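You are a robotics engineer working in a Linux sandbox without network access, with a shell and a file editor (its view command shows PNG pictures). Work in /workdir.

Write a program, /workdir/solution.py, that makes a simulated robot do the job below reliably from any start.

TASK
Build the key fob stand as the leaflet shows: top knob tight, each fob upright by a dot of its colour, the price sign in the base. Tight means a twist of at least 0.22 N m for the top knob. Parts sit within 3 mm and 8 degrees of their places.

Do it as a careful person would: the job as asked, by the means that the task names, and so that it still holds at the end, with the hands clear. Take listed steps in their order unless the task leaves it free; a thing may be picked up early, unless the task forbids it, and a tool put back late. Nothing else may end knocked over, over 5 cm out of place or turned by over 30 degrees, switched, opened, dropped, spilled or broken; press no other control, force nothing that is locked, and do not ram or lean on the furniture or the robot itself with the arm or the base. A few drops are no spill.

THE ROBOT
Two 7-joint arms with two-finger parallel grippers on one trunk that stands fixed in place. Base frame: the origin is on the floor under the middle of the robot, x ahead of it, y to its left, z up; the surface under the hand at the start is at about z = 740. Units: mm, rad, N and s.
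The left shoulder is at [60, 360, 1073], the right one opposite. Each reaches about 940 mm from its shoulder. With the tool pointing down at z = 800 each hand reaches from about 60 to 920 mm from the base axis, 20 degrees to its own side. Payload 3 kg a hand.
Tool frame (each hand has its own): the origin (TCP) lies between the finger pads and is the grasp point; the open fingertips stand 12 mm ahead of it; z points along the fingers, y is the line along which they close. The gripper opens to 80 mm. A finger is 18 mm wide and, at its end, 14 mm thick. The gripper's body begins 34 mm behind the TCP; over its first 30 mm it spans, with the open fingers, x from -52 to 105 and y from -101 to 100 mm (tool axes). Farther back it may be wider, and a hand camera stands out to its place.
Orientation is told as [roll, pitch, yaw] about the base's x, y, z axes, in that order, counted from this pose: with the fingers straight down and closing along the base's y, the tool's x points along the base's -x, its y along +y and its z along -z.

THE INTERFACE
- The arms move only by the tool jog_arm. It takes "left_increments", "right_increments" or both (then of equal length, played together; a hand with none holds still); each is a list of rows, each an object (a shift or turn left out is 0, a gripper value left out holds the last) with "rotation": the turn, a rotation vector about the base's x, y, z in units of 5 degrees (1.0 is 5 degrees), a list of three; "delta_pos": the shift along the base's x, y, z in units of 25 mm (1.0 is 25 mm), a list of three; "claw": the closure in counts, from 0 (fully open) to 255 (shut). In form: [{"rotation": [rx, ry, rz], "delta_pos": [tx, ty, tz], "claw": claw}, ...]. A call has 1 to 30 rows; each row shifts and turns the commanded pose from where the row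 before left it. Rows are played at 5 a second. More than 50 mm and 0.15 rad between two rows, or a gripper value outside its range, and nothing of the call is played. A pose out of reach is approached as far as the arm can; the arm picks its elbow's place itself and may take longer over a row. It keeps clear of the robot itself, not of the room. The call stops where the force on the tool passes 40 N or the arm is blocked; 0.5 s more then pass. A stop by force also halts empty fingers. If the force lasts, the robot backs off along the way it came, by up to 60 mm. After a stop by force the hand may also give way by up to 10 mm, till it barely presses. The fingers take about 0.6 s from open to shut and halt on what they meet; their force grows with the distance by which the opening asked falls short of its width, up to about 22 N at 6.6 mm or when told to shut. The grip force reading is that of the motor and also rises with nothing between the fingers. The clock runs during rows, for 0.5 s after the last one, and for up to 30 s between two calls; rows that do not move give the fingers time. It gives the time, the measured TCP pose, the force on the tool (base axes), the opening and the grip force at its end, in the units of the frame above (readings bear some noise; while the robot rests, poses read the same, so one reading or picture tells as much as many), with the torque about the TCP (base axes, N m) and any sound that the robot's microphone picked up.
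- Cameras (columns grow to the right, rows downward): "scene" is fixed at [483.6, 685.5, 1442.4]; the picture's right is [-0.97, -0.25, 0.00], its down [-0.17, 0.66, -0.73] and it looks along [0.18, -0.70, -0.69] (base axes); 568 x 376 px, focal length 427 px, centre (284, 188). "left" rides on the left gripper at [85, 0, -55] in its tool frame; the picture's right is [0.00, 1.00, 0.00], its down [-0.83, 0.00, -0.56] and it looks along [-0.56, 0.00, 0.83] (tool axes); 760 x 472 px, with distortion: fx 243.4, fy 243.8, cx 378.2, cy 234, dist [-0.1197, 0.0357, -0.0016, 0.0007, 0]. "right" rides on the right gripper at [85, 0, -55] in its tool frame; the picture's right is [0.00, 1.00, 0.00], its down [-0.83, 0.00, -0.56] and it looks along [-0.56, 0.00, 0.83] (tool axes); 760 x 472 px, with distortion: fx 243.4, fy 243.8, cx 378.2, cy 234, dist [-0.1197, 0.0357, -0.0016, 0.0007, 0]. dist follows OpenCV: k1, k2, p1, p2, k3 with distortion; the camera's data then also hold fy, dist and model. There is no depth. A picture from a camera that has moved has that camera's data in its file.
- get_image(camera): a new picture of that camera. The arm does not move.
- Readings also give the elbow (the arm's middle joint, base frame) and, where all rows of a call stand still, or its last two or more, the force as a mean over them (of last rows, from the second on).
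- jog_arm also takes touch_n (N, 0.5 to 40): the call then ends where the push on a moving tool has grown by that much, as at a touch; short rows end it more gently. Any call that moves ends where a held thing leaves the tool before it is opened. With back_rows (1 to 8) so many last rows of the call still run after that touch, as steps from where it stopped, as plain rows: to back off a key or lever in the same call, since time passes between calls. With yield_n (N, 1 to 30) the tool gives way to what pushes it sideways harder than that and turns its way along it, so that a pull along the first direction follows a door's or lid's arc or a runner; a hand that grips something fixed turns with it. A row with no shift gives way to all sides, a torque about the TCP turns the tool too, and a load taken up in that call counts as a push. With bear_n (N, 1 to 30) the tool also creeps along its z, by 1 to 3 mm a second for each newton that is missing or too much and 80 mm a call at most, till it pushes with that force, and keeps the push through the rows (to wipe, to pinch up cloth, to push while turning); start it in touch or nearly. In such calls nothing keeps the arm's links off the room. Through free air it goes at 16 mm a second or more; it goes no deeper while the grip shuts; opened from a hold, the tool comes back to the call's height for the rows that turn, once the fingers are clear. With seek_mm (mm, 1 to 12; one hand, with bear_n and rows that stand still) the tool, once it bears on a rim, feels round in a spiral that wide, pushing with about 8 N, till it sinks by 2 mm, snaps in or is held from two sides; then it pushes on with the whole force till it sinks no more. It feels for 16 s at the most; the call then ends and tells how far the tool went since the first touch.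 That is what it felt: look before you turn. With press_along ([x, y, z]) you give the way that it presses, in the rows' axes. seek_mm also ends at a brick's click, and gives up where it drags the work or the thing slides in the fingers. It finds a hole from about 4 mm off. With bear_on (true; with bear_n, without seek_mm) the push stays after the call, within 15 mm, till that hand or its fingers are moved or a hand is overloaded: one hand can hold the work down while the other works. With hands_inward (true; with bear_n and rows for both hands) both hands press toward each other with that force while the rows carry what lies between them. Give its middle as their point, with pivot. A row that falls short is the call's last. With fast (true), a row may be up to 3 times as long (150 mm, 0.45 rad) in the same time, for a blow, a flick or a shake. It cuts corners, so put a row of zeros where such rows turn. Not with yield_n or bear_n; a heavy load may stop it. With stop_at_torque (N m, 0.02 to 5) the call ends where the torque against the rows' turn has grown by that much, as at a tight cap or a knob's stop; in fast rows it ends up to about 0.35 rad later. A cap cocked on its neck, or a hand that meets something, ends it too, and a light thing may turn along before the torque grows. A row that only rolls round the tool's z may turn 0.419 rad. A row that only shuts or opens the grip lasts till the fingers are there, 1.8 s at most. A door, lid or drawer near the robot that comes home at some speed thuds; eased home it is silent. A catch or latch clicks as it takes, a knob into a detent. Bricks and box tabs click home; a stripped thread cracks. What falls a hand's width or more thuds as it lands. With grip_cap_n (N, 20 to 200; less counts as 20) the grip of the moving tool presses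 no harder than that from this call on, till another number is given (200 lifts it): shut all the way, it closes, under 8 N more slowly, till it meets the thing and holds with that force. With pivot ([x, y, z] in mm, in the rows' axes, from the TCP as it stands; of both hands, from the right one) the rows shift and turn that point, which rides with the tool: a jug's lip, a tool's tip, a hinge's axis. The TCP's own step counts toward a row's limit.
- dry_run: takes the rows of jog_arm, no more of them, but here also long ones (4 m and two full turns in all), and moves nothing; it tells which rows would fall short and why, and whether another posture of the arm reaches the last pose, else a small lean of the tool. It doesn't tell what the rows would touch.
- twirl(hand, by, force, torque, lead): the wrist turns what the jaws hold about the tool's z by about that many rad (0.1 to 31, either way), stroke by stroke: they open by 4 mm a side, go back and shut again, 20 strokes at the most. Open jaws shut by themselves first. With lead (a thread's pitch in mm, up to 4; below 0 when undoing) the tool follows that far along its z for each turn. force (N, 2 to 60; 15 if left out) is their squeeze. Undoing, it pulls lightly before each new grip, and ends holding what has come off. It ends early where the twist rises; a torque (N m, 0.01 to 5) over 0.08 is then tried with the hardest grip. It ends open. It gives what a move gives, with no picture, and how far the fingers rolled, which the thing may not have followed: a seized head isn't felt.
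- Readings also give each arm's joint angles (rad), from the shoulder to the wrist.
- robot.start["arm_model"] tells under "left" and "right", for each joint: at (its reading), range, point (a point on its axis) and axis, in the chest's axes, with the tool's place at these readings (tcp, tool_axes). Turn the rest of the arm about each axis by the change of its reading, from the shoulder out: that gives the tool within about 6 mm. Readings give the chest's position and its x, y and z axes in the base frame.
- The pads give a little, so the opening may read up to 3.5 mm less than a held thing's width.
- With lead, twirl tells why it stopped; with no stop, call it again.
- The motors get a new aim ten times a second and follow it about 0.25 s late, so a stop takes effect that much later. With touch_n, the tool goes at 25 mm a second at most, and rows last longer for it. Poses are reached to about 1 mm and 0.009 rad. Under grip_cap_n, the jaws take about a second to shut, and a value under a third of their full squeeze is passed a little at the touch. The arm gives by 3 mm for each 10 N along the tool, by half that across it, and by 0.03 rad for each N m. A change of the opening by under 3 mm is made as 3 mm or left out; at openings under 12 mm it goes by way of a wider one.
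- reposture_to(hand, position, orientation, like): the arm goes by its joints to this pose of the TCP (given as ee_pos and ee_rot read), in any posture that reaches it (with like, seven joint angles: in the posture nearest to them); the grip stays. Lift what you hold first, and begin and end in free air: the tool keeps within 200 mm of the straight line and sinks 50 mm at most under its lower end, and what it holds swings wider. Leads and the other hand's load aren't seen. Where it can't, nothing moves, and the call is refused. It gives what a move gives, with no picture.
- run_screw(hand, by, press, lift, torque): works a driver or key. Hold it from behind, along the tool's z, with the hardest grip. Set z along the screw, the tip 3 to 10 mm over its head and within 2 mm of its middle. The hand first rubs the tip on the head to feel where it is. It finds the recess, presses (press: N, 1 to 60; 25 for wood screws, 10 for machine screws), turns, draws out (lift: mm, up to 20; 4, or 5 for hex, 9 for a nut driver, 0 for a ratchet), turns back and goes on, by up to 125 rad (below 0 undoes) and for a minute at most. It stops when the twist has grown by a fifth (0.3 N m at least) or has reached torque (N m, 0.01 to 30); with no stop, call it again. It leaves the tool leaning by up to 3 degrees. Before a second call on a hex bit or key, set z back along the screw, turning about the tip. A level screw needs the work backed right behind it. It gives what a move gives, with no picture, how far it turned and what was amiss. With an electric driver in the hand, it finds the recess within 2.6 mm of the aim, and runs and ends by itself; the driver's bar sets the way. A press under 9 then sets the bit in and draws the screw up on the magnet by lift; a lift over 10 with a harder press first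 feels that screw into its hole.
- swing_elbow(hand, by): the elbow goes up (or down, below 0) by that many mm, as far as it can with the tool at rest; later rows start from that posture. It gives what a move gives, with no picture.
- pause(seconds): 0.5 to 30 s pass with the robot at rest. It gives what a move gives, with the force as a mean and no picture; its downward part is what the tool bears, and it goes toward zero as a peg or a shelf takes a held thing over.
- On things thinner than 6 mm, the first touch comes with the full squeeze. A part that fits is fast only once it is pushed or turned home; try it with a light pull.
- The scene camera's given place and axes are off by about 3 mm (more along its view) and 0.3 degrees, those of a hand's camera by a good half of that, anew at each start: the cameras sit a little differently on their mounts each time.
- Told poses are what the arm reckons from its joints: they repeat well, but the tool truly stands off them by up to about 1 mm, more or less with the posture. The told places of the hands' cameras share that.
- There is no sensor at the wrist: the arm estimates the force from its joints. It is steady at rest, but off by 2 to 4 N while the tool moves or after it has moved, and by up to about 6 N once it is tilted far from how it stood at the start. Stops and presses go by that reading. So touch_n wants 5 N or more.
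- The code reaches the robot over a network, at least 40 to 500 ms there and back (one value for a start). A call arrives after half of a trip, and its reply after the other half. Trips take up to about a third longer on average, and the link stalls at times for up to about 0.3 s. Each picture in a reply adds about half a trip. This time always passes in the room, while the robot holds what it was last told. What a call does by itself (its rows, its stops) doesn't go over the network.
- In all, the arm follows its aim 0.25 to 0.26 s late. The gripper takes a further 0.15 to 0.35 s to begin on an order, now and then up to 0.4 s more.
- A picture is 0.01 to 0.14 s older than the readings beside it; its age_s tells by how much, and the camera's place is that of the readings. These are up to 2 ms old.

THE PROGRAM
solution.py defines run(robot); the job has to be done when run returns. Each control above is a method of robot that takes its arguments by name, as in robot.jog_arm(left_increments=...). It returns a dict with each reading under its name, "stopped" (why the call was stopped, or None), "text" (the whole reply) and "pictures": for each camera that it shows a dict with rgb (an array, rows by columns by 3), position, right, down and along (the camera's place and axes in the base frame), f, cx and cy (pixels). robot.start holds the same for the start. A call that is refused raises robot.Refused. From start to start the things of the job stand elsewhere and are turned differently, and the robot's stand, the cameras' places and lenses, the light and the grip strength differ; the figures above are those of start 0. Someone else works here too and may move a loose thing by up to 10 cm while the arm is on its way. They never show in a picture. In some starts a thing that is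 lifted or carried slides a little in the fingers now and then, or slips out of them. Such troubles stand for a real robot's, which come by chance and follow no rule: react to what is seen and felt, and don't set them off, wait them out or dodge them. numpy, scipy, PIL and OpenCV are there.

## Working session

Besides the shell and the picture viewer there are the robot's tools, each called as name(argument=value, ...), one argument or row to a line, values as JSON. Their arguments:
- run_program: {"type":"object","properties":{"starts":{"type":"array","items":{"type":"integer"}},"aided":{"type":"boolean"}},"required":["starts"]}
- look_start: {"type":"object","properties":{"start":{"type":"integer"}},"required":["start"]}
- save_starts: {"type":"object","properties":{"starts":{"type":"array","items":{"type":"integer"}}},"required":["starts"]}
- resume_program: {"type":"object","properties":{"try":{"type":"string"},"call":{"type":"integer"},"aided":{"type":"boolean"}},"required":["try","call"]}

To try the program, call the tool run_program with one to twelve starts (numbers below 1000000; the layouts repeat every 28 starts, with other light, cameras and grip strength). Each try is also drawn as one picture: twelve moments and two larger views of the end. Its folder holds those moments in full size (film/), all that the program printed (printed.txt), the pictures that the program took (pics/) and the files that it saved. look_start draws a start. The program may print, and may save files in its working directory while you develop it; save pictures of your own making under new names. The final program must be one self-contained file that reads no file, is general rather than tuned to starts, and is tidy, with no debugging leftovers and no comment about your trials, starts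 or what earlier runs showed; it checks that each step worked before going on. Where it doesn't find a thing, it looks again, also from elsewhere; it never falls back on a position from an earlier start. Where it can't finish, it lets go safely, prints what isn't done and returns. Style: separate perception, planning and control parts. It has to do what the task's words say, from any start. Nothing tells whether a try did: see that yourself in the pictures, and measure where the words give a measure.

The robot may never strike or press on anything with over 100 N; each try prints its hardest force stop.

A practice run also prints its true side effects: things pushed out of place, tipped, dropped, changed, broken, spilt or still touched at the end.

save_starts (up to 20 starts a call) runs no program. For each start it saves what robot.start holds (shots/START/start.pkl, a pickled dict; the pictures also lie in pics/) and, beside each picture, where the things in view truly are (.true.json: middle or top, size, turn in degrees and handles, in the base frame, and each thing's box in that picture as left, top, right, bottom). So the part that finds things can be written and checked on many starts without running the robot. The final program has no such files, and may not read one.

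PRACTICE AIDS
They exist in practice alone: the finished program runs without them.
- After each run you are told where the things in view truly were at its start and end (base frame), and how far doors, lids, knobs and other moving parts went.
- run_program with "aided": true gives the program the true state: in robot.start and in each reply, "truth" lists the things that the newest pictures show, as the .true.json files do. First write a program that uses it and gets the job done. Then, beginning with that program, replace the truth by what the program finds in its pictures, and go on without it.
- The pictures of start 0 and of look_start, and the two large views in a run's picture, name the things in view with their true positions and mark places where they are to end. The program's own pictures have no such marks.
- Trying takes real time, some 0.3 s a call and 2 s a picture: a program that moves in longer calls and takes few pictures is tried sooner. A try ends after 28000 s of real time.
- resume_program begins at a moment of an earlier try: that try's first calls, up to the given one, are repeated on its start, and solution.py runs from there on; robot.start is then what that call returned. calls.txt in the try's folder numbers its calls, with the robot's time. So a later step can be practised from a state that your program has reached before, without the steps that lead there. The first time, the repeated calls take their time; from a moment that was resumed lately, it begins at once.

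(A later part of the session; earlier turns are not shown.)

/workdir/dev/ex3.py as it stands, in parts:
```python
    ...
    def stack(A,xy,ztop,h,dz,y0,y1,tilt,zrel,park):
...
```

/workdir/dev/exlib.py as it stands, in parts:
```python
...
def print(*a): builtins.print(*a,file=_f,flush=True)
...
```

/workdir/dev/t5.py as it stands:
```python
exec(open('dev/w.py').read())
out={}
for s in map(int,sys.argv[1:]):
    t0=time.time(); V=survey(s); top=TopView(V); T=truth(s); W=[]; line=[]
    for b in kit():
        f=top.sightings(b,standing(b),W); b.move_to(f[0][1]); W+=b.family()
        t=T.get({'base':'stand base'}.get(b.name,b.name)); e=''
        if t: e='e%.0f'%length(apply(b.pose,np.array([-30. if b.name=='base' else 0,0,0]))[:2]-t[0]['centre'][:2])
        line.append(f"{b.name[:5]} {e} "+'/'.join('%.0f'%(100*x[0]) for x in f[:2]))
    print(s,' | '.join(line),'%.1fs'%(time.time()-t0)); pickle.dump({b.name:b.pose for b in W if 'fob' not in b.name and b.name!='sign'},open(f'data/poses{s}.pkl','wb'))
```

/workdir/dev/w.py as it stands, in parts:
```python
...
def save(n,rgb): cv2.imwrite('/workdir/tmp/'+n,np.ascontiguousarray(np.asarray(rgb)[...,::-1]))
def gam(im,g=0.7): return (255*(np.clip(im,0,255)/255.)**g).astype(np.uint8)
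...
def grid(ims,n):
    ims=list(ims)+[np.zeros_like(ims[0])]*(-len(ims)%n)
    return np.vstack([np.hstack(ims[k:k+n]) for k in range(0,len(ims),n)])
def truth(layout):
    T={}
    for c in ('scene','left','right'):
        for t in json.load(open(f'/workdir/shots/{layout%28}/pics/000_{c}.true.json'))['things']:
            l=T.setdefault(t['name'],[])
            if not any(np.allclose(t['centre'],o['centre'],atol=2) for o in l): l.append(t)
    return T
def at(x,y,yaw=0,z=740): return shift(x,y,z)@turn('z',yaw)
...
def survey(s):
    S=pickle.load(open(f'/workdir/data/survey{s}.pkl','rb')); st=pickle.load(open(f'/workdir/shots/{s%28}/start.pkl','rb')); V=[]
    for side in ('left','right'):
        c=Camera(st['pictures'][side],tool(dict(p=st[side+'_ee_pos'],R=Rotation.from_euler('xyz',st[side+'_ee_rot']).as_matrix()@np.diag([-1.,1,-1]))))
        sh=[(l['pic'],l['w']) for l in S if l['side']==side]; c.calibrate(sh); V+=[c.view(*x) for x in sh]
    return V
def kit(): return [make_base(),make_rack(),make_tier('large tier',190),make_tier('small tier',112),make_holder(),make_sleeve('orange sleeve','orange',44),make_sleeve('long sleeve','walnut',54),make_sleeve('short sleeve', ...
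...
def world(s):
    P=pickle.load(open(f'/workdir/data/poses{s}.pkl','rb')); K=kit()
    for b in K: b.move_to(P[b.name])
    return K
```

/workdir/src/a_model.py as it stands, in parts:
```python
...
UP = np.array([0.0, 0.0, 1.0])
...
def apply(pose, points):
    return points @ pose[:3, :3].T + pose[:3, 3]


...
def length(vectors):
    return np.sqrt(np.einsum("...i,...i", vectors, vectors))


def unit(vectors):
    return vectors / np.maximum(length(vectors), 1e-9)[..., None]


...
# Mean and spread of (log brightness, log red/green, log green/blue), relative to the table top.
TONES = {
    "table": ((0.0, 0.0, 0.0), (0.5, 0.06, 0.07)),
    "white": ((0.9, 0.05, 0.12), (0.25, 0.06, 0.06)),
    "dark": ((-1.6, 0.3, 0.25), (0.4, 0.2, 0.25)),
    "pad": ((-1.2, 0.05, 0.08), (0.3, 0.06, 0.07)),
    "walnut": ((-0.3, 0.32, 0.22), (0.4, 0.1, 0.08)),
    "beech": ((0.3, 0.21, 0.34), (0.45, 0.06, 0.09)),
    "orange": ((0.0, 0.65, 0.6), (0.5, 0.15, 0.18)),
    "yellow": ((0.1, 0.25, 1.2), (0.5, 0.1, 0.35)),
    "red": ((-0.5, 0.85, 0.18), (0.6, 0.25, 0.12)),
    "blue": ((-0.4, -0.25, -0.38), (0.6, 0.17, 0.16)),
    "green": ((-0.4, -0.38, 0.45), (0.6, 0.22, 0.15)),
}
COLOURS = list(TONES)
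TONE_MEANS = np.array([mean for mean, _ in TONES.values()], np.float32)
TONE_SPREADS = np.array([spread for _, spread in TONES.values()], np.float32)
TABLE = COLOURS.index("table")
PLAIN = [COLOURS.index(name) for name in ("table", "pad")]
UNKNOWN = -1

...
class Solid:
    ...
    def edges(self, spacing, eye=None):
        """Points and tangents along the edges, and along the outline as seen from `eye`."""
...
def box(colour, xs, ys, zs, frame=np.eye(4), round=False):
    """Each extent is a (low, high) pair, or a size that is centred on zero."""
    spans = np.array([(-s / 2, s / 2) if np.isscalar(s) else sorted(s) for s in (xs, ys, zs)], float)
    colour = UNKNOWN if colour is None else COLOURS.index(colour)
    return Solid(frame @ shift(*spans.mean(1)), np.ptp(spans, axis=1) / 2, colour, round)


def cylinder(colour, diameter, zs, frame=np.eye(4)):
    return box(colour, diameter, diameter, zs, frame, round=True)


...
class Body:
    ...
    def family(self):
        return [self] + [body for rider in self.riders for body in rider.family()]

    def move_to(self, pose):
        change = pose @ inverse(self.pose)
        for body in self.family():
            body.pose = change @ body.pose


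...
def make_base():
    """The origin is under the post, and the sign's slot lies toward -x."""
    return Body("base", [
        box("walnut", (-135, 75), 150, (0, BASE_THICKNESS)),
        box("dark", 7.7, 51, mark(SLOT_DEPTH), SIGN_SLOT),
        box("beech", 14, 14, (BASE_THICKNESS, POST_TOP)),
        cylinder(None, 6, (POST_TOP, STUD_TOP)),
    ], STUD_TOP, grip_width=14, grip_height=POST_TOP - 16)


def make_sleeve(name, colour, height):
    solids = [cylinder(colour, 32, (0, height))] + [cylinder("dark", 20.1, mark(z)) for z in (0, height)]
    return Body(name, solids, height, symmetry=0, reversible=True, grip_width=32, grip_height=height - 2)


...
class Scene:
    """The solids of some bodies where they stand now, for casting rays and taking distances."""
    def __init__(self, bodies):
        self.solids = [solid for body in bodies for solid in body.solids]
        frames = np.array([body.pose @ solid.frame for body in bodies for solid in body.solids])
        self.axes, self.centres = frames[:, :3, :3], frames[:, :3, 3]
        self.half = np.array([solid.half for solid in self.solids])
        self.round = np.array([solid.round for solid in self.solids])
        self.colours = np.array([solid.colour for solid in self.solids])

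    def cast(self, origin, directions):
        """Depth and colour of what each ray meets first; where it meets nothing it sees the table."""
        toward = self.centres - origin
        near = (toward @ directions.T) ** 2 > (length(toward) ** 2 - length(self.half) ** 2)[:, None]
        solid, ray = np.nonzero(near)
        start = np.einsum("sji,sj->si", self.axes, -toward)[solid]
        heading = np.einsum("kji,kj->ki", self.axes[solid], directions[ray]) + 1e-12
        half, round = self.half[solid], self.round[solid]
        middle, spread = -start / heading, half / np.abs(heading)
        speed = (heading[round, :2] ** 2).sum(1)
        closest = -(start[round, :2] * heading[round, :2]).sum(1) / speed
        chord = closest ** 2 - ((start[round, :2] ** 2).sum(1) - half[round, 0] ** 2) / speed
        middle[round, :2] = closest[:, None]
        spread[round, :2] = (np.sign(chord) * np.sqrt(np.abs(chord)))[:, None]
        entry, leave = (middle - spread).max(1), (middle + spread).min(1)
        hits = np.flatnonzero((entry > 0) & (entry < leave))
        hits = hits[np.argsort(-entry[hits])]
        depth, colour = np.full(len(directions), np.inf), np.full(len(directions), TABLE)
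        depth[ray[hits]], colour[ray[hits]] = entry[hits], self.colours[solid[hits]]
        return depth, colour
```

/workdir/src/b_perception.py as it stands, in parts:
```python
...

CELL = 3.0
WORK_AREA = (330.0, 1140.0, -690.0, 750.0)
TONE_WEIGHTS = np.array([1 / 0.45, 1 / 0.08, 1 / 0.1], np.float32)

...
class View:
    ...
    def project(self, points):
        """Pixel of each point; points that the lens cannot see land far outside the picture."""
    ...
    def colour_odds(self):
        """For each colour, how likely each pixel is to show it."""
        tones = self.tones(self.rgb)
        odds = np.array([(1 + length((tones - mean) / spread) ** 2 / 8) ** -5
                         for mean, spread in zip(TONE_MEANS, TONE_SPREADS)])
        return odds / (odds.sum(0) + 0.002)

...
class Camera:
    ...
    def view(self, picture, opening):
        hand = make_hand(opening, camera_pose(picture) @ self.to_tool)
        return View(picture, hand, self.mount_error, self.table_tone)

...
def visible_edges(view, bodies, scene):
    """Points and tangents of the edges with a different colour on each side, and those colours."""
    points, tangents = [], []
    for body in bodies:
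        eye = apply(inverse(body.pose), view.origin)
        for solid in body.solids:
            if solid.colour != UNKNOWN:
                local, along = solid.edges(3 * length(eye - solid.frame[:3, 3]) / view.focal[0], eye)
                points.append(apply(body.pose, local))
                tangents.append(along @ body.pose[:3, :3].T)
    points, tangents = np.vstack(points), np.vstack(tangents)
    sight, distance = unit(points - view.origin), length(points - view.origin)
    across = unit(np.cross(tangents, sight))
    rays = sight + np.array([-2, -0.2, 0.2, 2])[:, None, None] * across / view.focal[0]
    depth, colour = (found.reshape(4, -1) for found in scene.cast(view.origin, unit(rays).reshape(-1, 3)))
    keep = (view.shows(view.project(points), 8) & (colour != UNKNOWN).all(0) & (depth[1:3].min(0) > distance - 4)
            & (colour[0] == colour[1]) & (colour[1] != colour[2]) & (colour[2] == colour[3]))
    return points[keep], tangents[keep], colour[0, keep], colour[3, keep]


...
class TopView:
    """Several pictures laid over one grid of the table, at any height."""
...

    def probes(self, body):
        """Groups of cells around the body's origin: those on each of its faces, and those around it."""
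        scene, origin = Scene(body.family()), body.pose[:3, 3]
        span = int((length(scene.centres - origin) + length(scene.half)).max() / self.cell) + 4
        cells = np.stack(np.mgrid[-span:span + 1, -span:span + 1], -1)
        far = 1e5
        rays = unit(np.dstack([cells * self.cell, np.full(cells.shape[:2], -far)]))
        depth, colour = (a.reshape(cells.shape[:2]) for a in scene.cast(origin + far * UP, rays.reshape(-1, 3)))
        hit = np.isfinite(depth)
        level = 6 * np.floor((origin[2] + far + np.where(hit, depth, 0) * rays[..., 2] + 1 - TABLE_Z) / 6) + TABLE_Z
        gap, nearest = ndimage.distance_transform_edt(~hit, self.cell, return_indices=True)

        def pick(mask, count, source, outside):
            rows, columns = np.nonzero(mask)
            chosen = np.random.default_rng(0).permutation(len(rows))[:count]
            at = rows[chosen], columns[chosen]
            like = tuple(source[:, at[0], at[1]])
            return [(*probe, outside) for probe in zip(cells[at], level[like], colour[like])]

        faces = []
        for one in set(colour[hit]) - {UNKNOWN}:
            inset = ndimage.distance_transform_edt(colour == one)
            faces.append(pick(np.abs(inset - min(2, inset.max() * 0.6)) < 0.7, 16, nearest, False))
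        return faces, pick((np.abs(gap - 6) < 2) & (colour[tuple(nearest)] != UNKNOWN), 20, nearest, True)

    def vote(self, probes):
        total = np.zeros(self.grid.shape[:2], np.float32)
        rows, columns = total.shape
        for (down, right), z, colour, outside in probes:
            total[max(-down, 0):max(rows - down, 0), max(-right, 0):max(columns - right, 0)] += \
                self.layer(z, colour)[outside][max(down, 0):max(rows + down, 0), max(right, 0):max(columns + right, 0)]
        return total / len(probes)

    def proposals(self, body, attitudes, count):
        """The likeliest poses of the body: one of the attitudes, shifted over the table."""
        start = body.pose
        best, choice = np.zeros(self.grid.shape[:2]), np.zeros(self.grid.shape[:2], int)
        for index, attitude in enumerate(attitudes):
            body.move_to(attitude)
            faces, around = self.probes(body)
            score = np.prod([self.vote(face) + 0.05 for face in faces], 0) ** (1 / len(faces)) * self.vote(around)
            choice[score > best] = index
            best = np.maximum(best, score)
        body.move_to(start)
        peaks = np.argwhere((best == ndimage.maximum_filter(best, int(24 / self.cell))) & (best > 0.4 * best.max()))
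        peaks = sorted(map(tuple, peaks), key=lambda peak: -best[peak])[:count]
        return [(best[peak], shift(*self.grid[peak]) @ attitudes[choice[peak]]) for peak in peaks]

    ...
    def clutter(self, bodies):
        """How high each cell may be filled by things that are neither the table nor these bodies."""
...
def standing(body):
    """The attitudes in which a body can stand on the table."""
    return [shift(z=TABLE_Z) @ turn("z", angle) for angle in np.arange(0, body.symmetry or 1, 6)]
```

View /workdir/tmp/a.png

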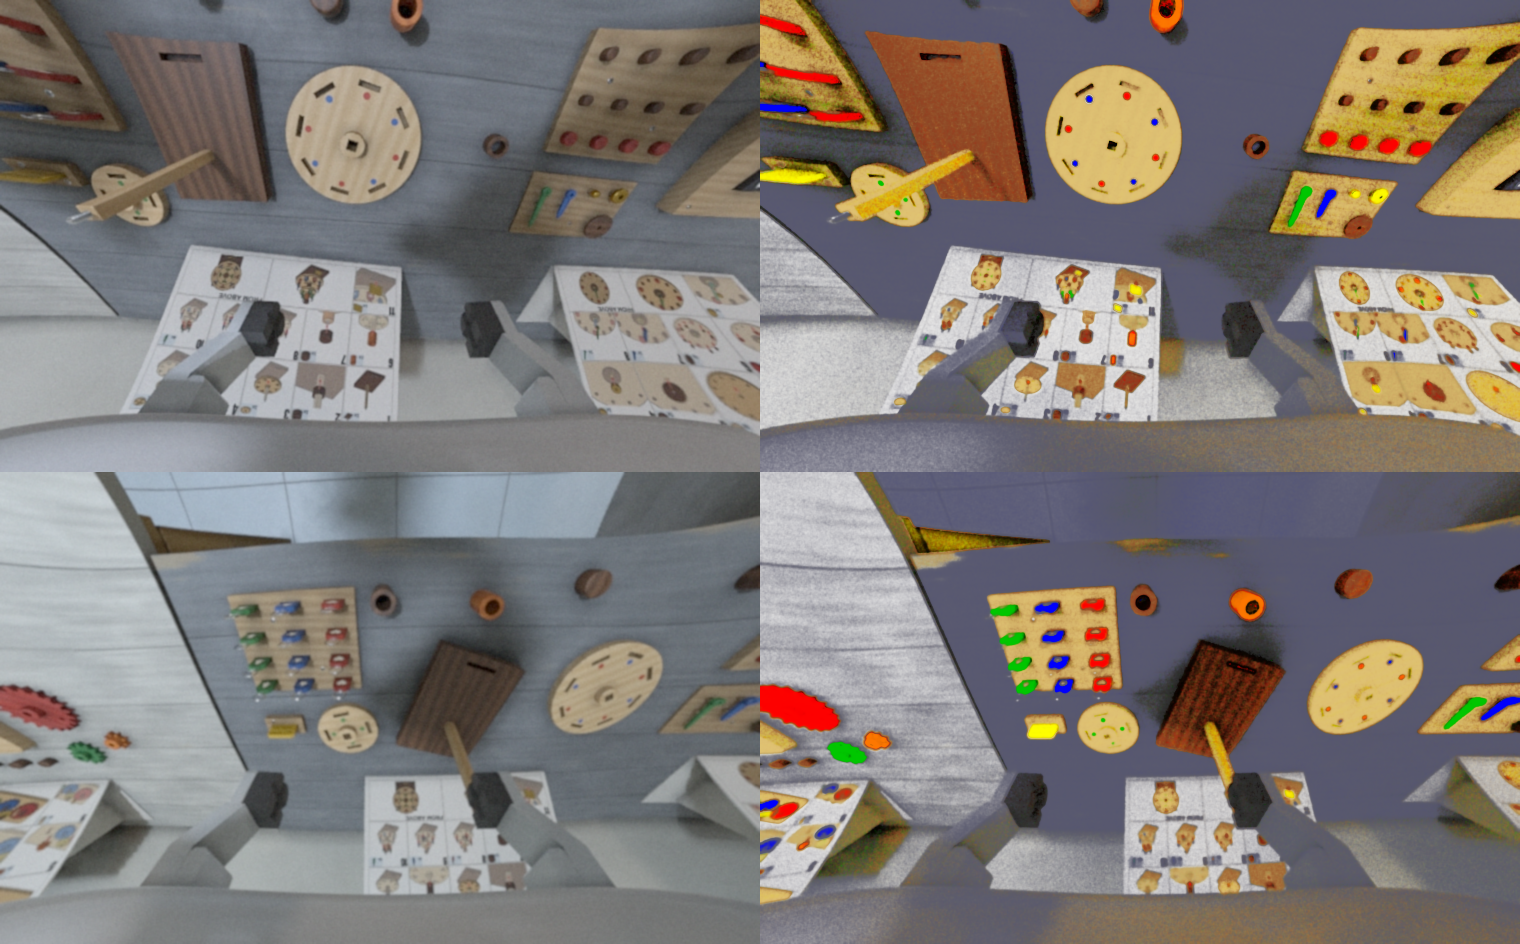

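```bash
cd /workdir && python3 - <<'E'
s=open('src/a_model.py').read()
a=s.index('TONES = {'); b=s.index('COLOURS = list')
s=s[:a]+'''TONES = {
    "table": ((0.0, 0.0, 0.0), (0.5, 0.06, 0.07)),
    "pad": ((-1.2, 0.05, 0.08), (0.4, 0.06, 0.07)),
    "white": ((0.8, 0.07, 0.1), (0.25, 0.06, 0.06)),
    "walnut": ((-0.6, 0.33, 0.25), (0.5, 0.09, 0.09)),
    "beech": ((0.1, 0.22, 0.36), (0.55, 0.06, 0.09)),
    "orange": ((-0.4, 0.66, 0.65), (0.55, 0.13, 0.2)),
    "yellow": ((-0.2, 0.3, 1.2), (0.55, 0.1, 0.35)),
    "red": ((-0.5, 0.85, 0.2), (0.6, 0.25, 0.12)),
    "blue": ((-0.4, -0.25, -0.38), (0.6, 0.17, 0.16)),
    "green": ((-0.4, -0.35, 0.48), (0.6, 0.22, 0.15)),
    "bore": ((-2.1, 0.4, 0.3), (0.4, 0.25, 0.3)),
    "slot": ((-0.9, 0.28, 0.46), (0.3, 0.06, 0.09)),
}
'''+s[b:]
s=s.replace('UNKNOWN = -1','HOLLOW = [COLOURS.index(name) for name in ("bore", "slot")]\nUNKNOWN = -1')
s=s.replace('box("dark", 7.7, 51','box("bore", 7.7, 51').replace('cylinder("dark"','cylinder("bore"').replace('box("dark"','box("slot"')
s=s.replace('''        self.colours = np.array([solid.colour for solid in self.solids])''','''        self.colours = np.array([solid.colour for solid in self.solids] + [TABLE])''')
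s=s.replace('"""Depth and colour of what each ray meets first; where it meets nothing it sees the table."""','"""Depth and index of the solid that each ray meets first; -1 stands for the table behind."""')
s=s.replace('''        depth, colour = np.full(len(directions), np.inf), np.full(len(directions), TABLE)
        depth[ray[hits]], colour[ray[hits]] = entry[hits], self.colours[solid[hits]]
        return depth, colour''','''        depth, first = np.full(len(directions), np.inf), np.full(len(directions), -1)
        depth[ray[hits]], first[ray[hits]] = entry[hits], solid[hits]
        return depth, first''')
open('src/a_model.py','w').write(s)
s=open('src/b_perception.py').read()
s=s.replace('''    depth, colour = (found.reshape(4, -1) for found in scene.cast(view.origin, unit(rays).reshape(-1, 3)))
''','''    depth, solid = (found.reshape(4, -1) for found in scene.cast(view.origin, unit(rays).reshape(-1, 3)))
    colour = scene.colours[solid]
''')
a=s.index('    def probes'); b=s.index('    def vote')
s=s[:a]+'''    def probes(self, body):
        """Cells, counted from the body's origin: a group within each of its colours, and one around it."""
        scene, origin = Scene(body.family()), body.pose[:3, 3]
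        span = int((length(scene.centres - origin) + length(scene.half)).max() / self.cell) + 4
        cells = np.stack(np.mgrid[-span:span + 1, -span:span + 1], -1)
        rays = unit(np.dstack([cells * self.cell, np.full(cells.shape[:2], -1e5)])).reshape(-1, 3)
        solid = scene.cast(origin + 1e5 * UP, rays)[1].reshape(cells.shape[:2])
        gap, nearest = ndimage.distance_transform_edt(solid < 0, self.cell, return_indices=True)
        solid = solid[tuple(nearest)]
        colour, level = scene.colours[solid], 4 * np.round(scene.centres[solid, 2] / 4)

        def choose(mask, outside):
            chosen = tuple(np.random.default_rng(0).permutation(np.argwhere(mask))[:20].T)
            return [(*probe, outside) for probe in zip(cells[chosen], level[chosen], colour[chosen])]

        within = []
        for one in set(colour.ravel()) - {UNKNOWN, *HOLLOW}:
            inset = ndimage.distance_transform_edt((colour == one) & (gap == 0))
            within.append(choose((inset > 0) & (np.abs(inset - min(2, inset.max())) < 0.7), False))
        return within, choose((np.abs(gap - 6) < 2) & (colour != UNKNOWN), True)

'''+s[b:]
s=s.replace('faces, around = self','within, around = self').replace('[self.vote(face) + 0.05 for face in faces], 0) ** (1 / len(faces))','[self.vote(group) + 0.01 for group in within], 0) ** (1 / len(within))')
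s+='''def find_all(top, bodies):
    """Gives each body the place that suits it best, the surest first; returns those not found."""
    sightings = [(score, pose, body) for body in bodies for score, pose in top.sightings(body, standing(body), [], 5)]
    found = []
    for score, pose, body in sorted(sightings, key=lambda sighting: -sighting[0]):
        taken = any(length(pose[:3, 3] - other.pose[:3, 3]) < 28 for other in found)
        if score > SIGHTED and body not in found and not taken:
            body.move_to(pose)
            found.append(body)
    return [body for body in bodies if body not in found]


'''
s=s.replace('CELL = 3.0\n','CELL = 3.0\nSIGHTED = 0.45\n')
open('src/b_perception.py','w').write(s)
E
sed -i "s/f=top.sightings(b,standing(b),W);/f=top.sightings(b,standing(b),[],5); f=[f[0]]+[x for x in f if length(x[1][:3,3]-f[0][1][:3,3])>10];/" dev/t5.py; python3 dev/t5.py 28 29 30 31 32 33 34 35 36 37 38 39
```

```text
28 base e0 68/24 | rack  71/47 | large e1 54/22 | small e1 77/35 | holde  63/38 | orang e2 70 | long  e412 28/27 | short e96 44/32 | knob  70/44 6.0s
29 base e1 69/20 | rack  71/50 | large e0 59/21 | small e1 76/32 | holde  73/41 | orang e1 63/53 | long  e247 37/32 | short e107 45/30 | knob  71/49 5.7s
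30 base e1 70/33 | rack  70/50 | large e1 56/20 | small e0 75/27 | holde  70/45 | orang e1 65/48 | long  e1 70/46 | short e126 51/49 | knob  77/56 5.7s
31 base e1 69/21 | rack  71/50 | large e0 69/21 | small e1 75/33 | holde  67/47 | orang e1 70 | long  e232 27/27 | short e287 46/35 | knob  72/46 5.7s
32 base e1 68/24 | rack  74/54 | large e1 63/18 | small e1 72/29 | holde  70/25 | orang e1 60/53 | long  e161 46/25 | short e89 47/30 | knob  74/46 5.8s
33 base e1 69/22 | rack  72/53 | large e2 49/22 | small e1 73/29 | holde  74/47 | orang e1 68 | long  e69 41/31 | short e338 50/35 | knob  75/42 5.6s
34 base e1 70/19 | rack  70/52 | large e1 59/19 | small e2 72/29 | holde  72/42 | orang e1 64/52 | long  e487 53/29 | short e262 52/29 | knob  78/47 5.8s
35 base e1 68/21 | rack  71/51 | large e2 63/18 | small e2 76/30 | holde  71/31 | orang e1 60/50 | long  e141 44/29 | short e385 51/35 | knob  74/40 5.8s
36 base e1 65/22 | rack  70/51 | large e2 51/20 | small e2 72/30 | holde  73/36 | orang e2 68 | long  e264 37/29 | short e380 49/36 | knob  71/43 5.7s
37 base e0 66/22 | rack  66/45 | large e1 53/22 | small e2 73/36 | holde  62/47 | orang e0 65 | long  e135 40/28 | short e147 54/35 | knob  73/45 5.9s
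38 base e1 68/45 | rack  73/50 | large e1 55/20 | small e1 68/31 | holde  69/39 | orang e1 65/48 | long  e295 35/35 | short e1 67/45 | knob  72/49 5.4s
39 base e1 65/28 | rack  68/48 | large e1 51/22 | small e0 76/32 | holde  69/43 | orang e1 63 | long  e1 69/31 | short e91 53/50 | knob  74/44 5.1s
```

```bash
cd /workdir && python3 - <<'E'
s=open('src/b_perception.py').read()
s=s.replace('''        solid = scene.cast(origin + 1e5 * UP, rays)[1].reshape(cells.shape[:2])
        gap, nearest = ndimage.distance_transform_edt(solid < 0, self.cell, return_indices=True)
        solid = solid[tuple(nearest)]
        colour, level = scene.colours[solid], 4 * np.round(scene.centres[solid, 2] / 4)
''','''        depth, solid = scene.cast(origin + 1e5 * UP, rays)
        level = 4 * np.round(np.maximum(scene.centres[solid, 2], origin[2] + 1e5 + depth * rays[:, 2] - 4) / 4)
        gap, nearest = ndimage.distance_transform_edt(solid.reshape(cells.shape[:2]) < 0, self.cell, True, True)
        colour, level = (a.reshape(gap.shape)[tuple(nearest)] for a in (scene.colours[solid], level))
''')
s=s.replace('''        return odds / (odds.sum(0) + 0.002)''','''        odds /= odds.sum(0) + 0.002
        odds[[COLOURS.index("walnut"), COLOURS.index("beech")]] += odds[HOLLOW]
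        return odds''')
open('src/b_perception.py','w').write(s)
E
python3 dev/t5.py 28 29 30 31 32 33 34 35 36 37 38 39
cat > dev/t7.py <<'E'
exec(open('dev/w.py').read())
ims=[]
for s in map(int,sys.argv[1:]):
    V=survey(s); top=TopView(V,cell=6); K=world(s); W=[b for k in K for b in k.family()]; t=time.time(); H=top.clutter(W); print(time.time()-t)
    im=cv2.applyColorMap(np.uint8(np.sqrt(H/280)*255),cv2.COLORMAP_JET)[...,::-1].copy()
    for b in W:
        for so in b.solids:
            for p in apply(b.pose,so.edges(4)[0]): im[int((p[0]-330)/6+.5),int((p[1]+690)/6+.5)]=255
    ims.append(cv2.resize(im[::-1,::-1],None,fx=2,fy=2,interpolation=cv2.INTER_NEAREST))
save('a.png',grid(ims,3))
E
python3 dev/t7.py 28 29 30 31 32 33 34 35 36 37 38 39 | tail -1
```

```text
28 base e0 68/37 | rack  71/45 | large e1 55/21 | small e1 79/29 | holde  71/43 | orang e2 70 | long  e2 72/26 | short e289 52/45 | knob  71/51 6.5s
29 base e1 71/30 | rack  71/51 | large e0 60/20 | small e1 77/30 | holde  73/40 | orang e1 67/32 | long  e1 75/29 | short e144 53/46 | knob  72/56 6.0s
30 base e1 72/47 | rack  71/51 | large e1 57/20 | small e0 76/29 | holde  71/47 | orang e1 65/35 | long  e1 78/33 | short e1 68/57 | knob  79/61 6.1s
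31 base e1 73/26 | rack  70/51 | large e0 69/21 | small e1 77/28 | holde  70/44 | orang e1 72/16 | long  e1 77/29 | short e1 71/57 | knob  74/58 5.9s
32 base e1 70/33 | rack  73/54 | large e1 65/18 | small e1 74/28 | holde  73/38 | orang e1 60/36 | long  e1 68/29 | short e1 65/52 | knob  78/51 6.1s
33 base e1 74/35 | rack  74/53 | large e2 51/21 | small e1 75/31 | holde  76/44 | orang e1 69 | long  e1 76/32 | short e1 71/54 | knob  78/57 6.0s
34 base e1 73/34 | rack  70/52 | large e1 60/19 | small e2 74/29 | holde  74/43 | orang e1 64/36 | long  e1 70/28 | short e1 70/54 | knob  81/59 5.9s
35 base e1 68/31 | rack  72/51 | large e2 66/18 | small e2 78/31 | holde  73/29 | orang e1 60/36 | long  e2 77/27 | short e1 71/52 | knob  76/55 6.1s
36 base e1 69/37 | rack  73/54 | large e2 53/20 | small e2 75/28 | holde  73/45 | orang e2 67/23 | long  e2 72/28 | short e2 68/53 | knob  74/52 6.2s
37 base e0 67/46 | rack  66/44 | large e1 55/21 | small e2 75/29 | holde  71/44 | orang e0 66 | long  e0 67/28 | short e147 55/50 | knob  75/57 6.3s
38 base e1 74/53 | rack  72/50 | large e1 56/20 | small e1 69/35 | holde  75/43 | orang e1 66/31 | long  e1 72/30 | short e1 72/57 | knob  74/56 6.0s
39 base e1 70/21 | rack  70/49 | large e1 52/19 | small e0 77/27 | holde  69/43 | orang e1 66/25 | long  e1 72/26 | short e91 56/51 | knob  75/54 5.8s
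0.9622976779937744
```

View /workdir/tmp/a.png

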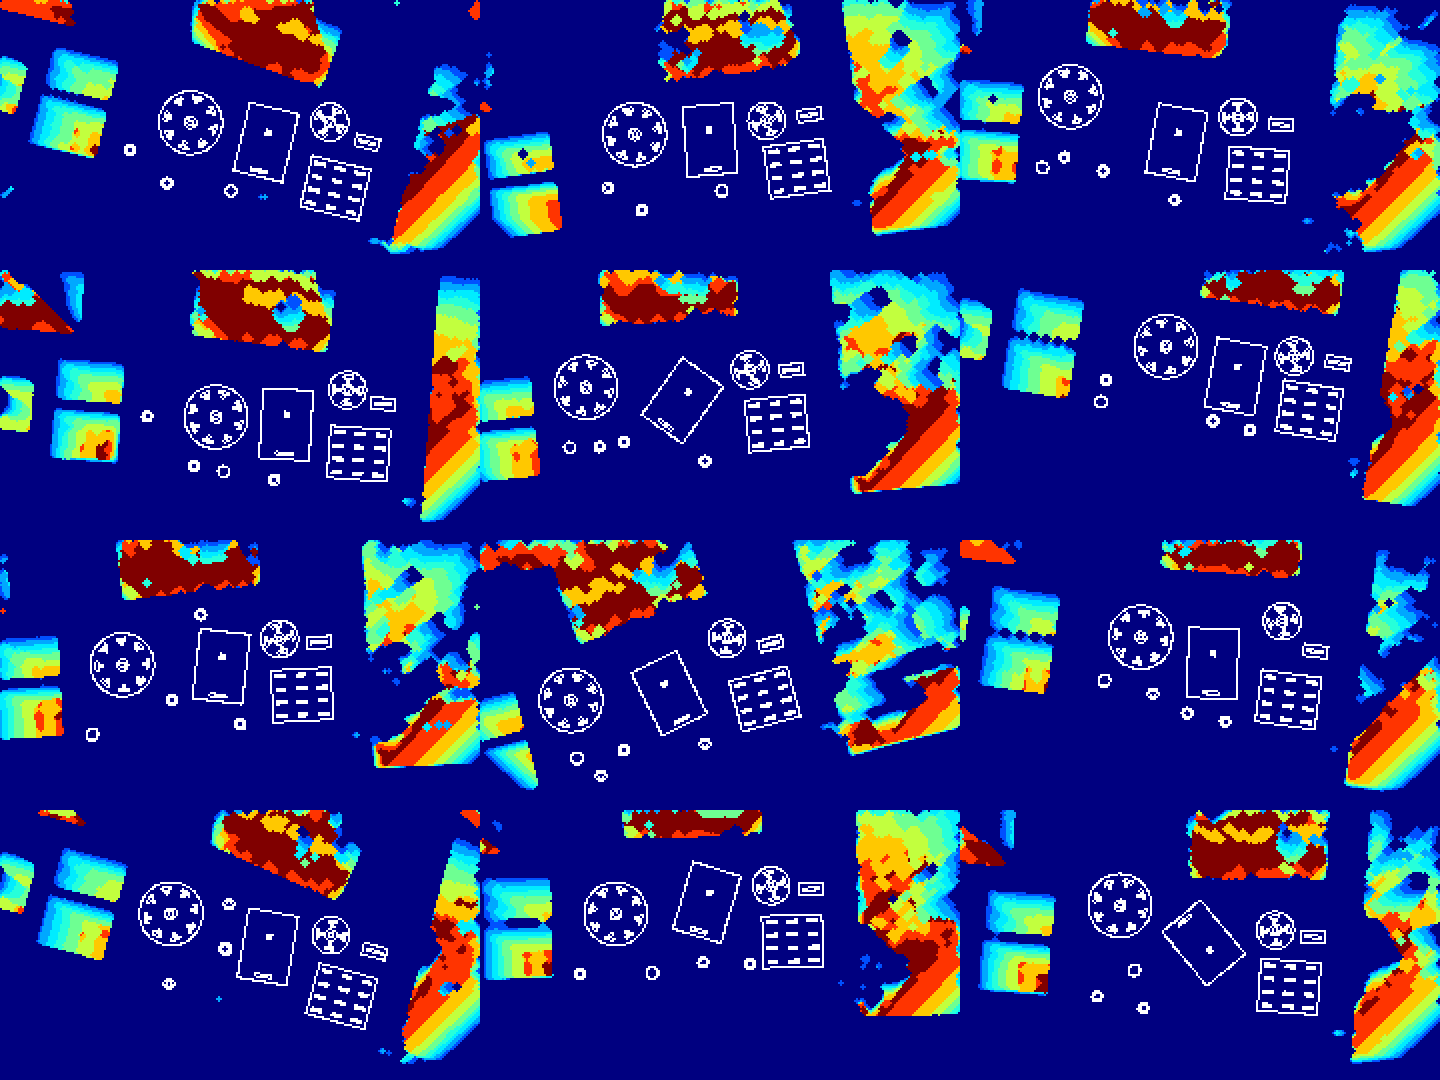

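```bash
cd /workdir && cat > dev/t8.py <<'E'
exec(open('dev/w.py').read())
pal=np.array([[90,90,110],[50,50,50],[255,255,255],[200,70,40],[230,200,130],[255,120,0],[255,255,0],[255,0,0],[0,0,255],[0,200,0.],[0,0,0],[0,0,0]])
ims=[]
for s in (28,29,37,39):
    V=survey(s); c=np.array(truth(s)['short sleeve'][0]['centre'])
    for kind in (0,1):
        for v in V:
            uv=v.project(c); im=gam(v.rgb) if kind==0 else np.uint8(np.einsum('chw,ck->hwk',v.colour_odds,pal))
            ims.append(cv2.warpAffine(im,np.array([[3,0,60-3*uv[0]],[0,3,60-3*uv[1]]]),(120,120)))
    b=kit()[7]; b.move_to(at(*c[:2])); print(s,fit(b,V,[],(4,4,0,0,0,0))[1],[(round(float(sc),2),round(length(p[:2,3]-c[:2]))) for sc,p in TopView(V).proposals(b,standing(b),12)])
save('a.png',grid(ims,8))
E
python3 dev/t8.py
```

```text
28 0.718599937027847 [(0.64, 292), (0.62, 96), (0.6, 235), (0.59, 246), (0.56, 235), (0.54, 222), (0.53, 4), (0.52, 112), (0.48, 69), (0.48, 729), (0.47, 81), (0.47, 192)]
29 0.6998140519654225 [(0.64, 148), (0.63, 108), (0.62, 274), (0.62, 259), (0.61, 305), (0.59, 292), (0.58, 4), (0.56, 286), (0.55, 292), (0.54, 282), (0.53, 106), (0.52, 172)]
37 0.7247652300568638 [(0.73, 150), (0.6, 273), (0.6, 283), (0.59, 265), (0.58, 239), (0.56, 244), (0.56, 300), (0.56, 305), (0.54, 108), (0.53, 600), (0.53, 1), (0.53, 212)]
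39 0.6734501457823768 [(0.7, 159), (0.69, 91), (0.64, 218), (0.61, 194), (0.61, 194), (0.61, 253), (0.59, 169), (0.59, 225), (0.58, 248), (0.58, 234), (0.57, 2), (0.57, 260)]
```

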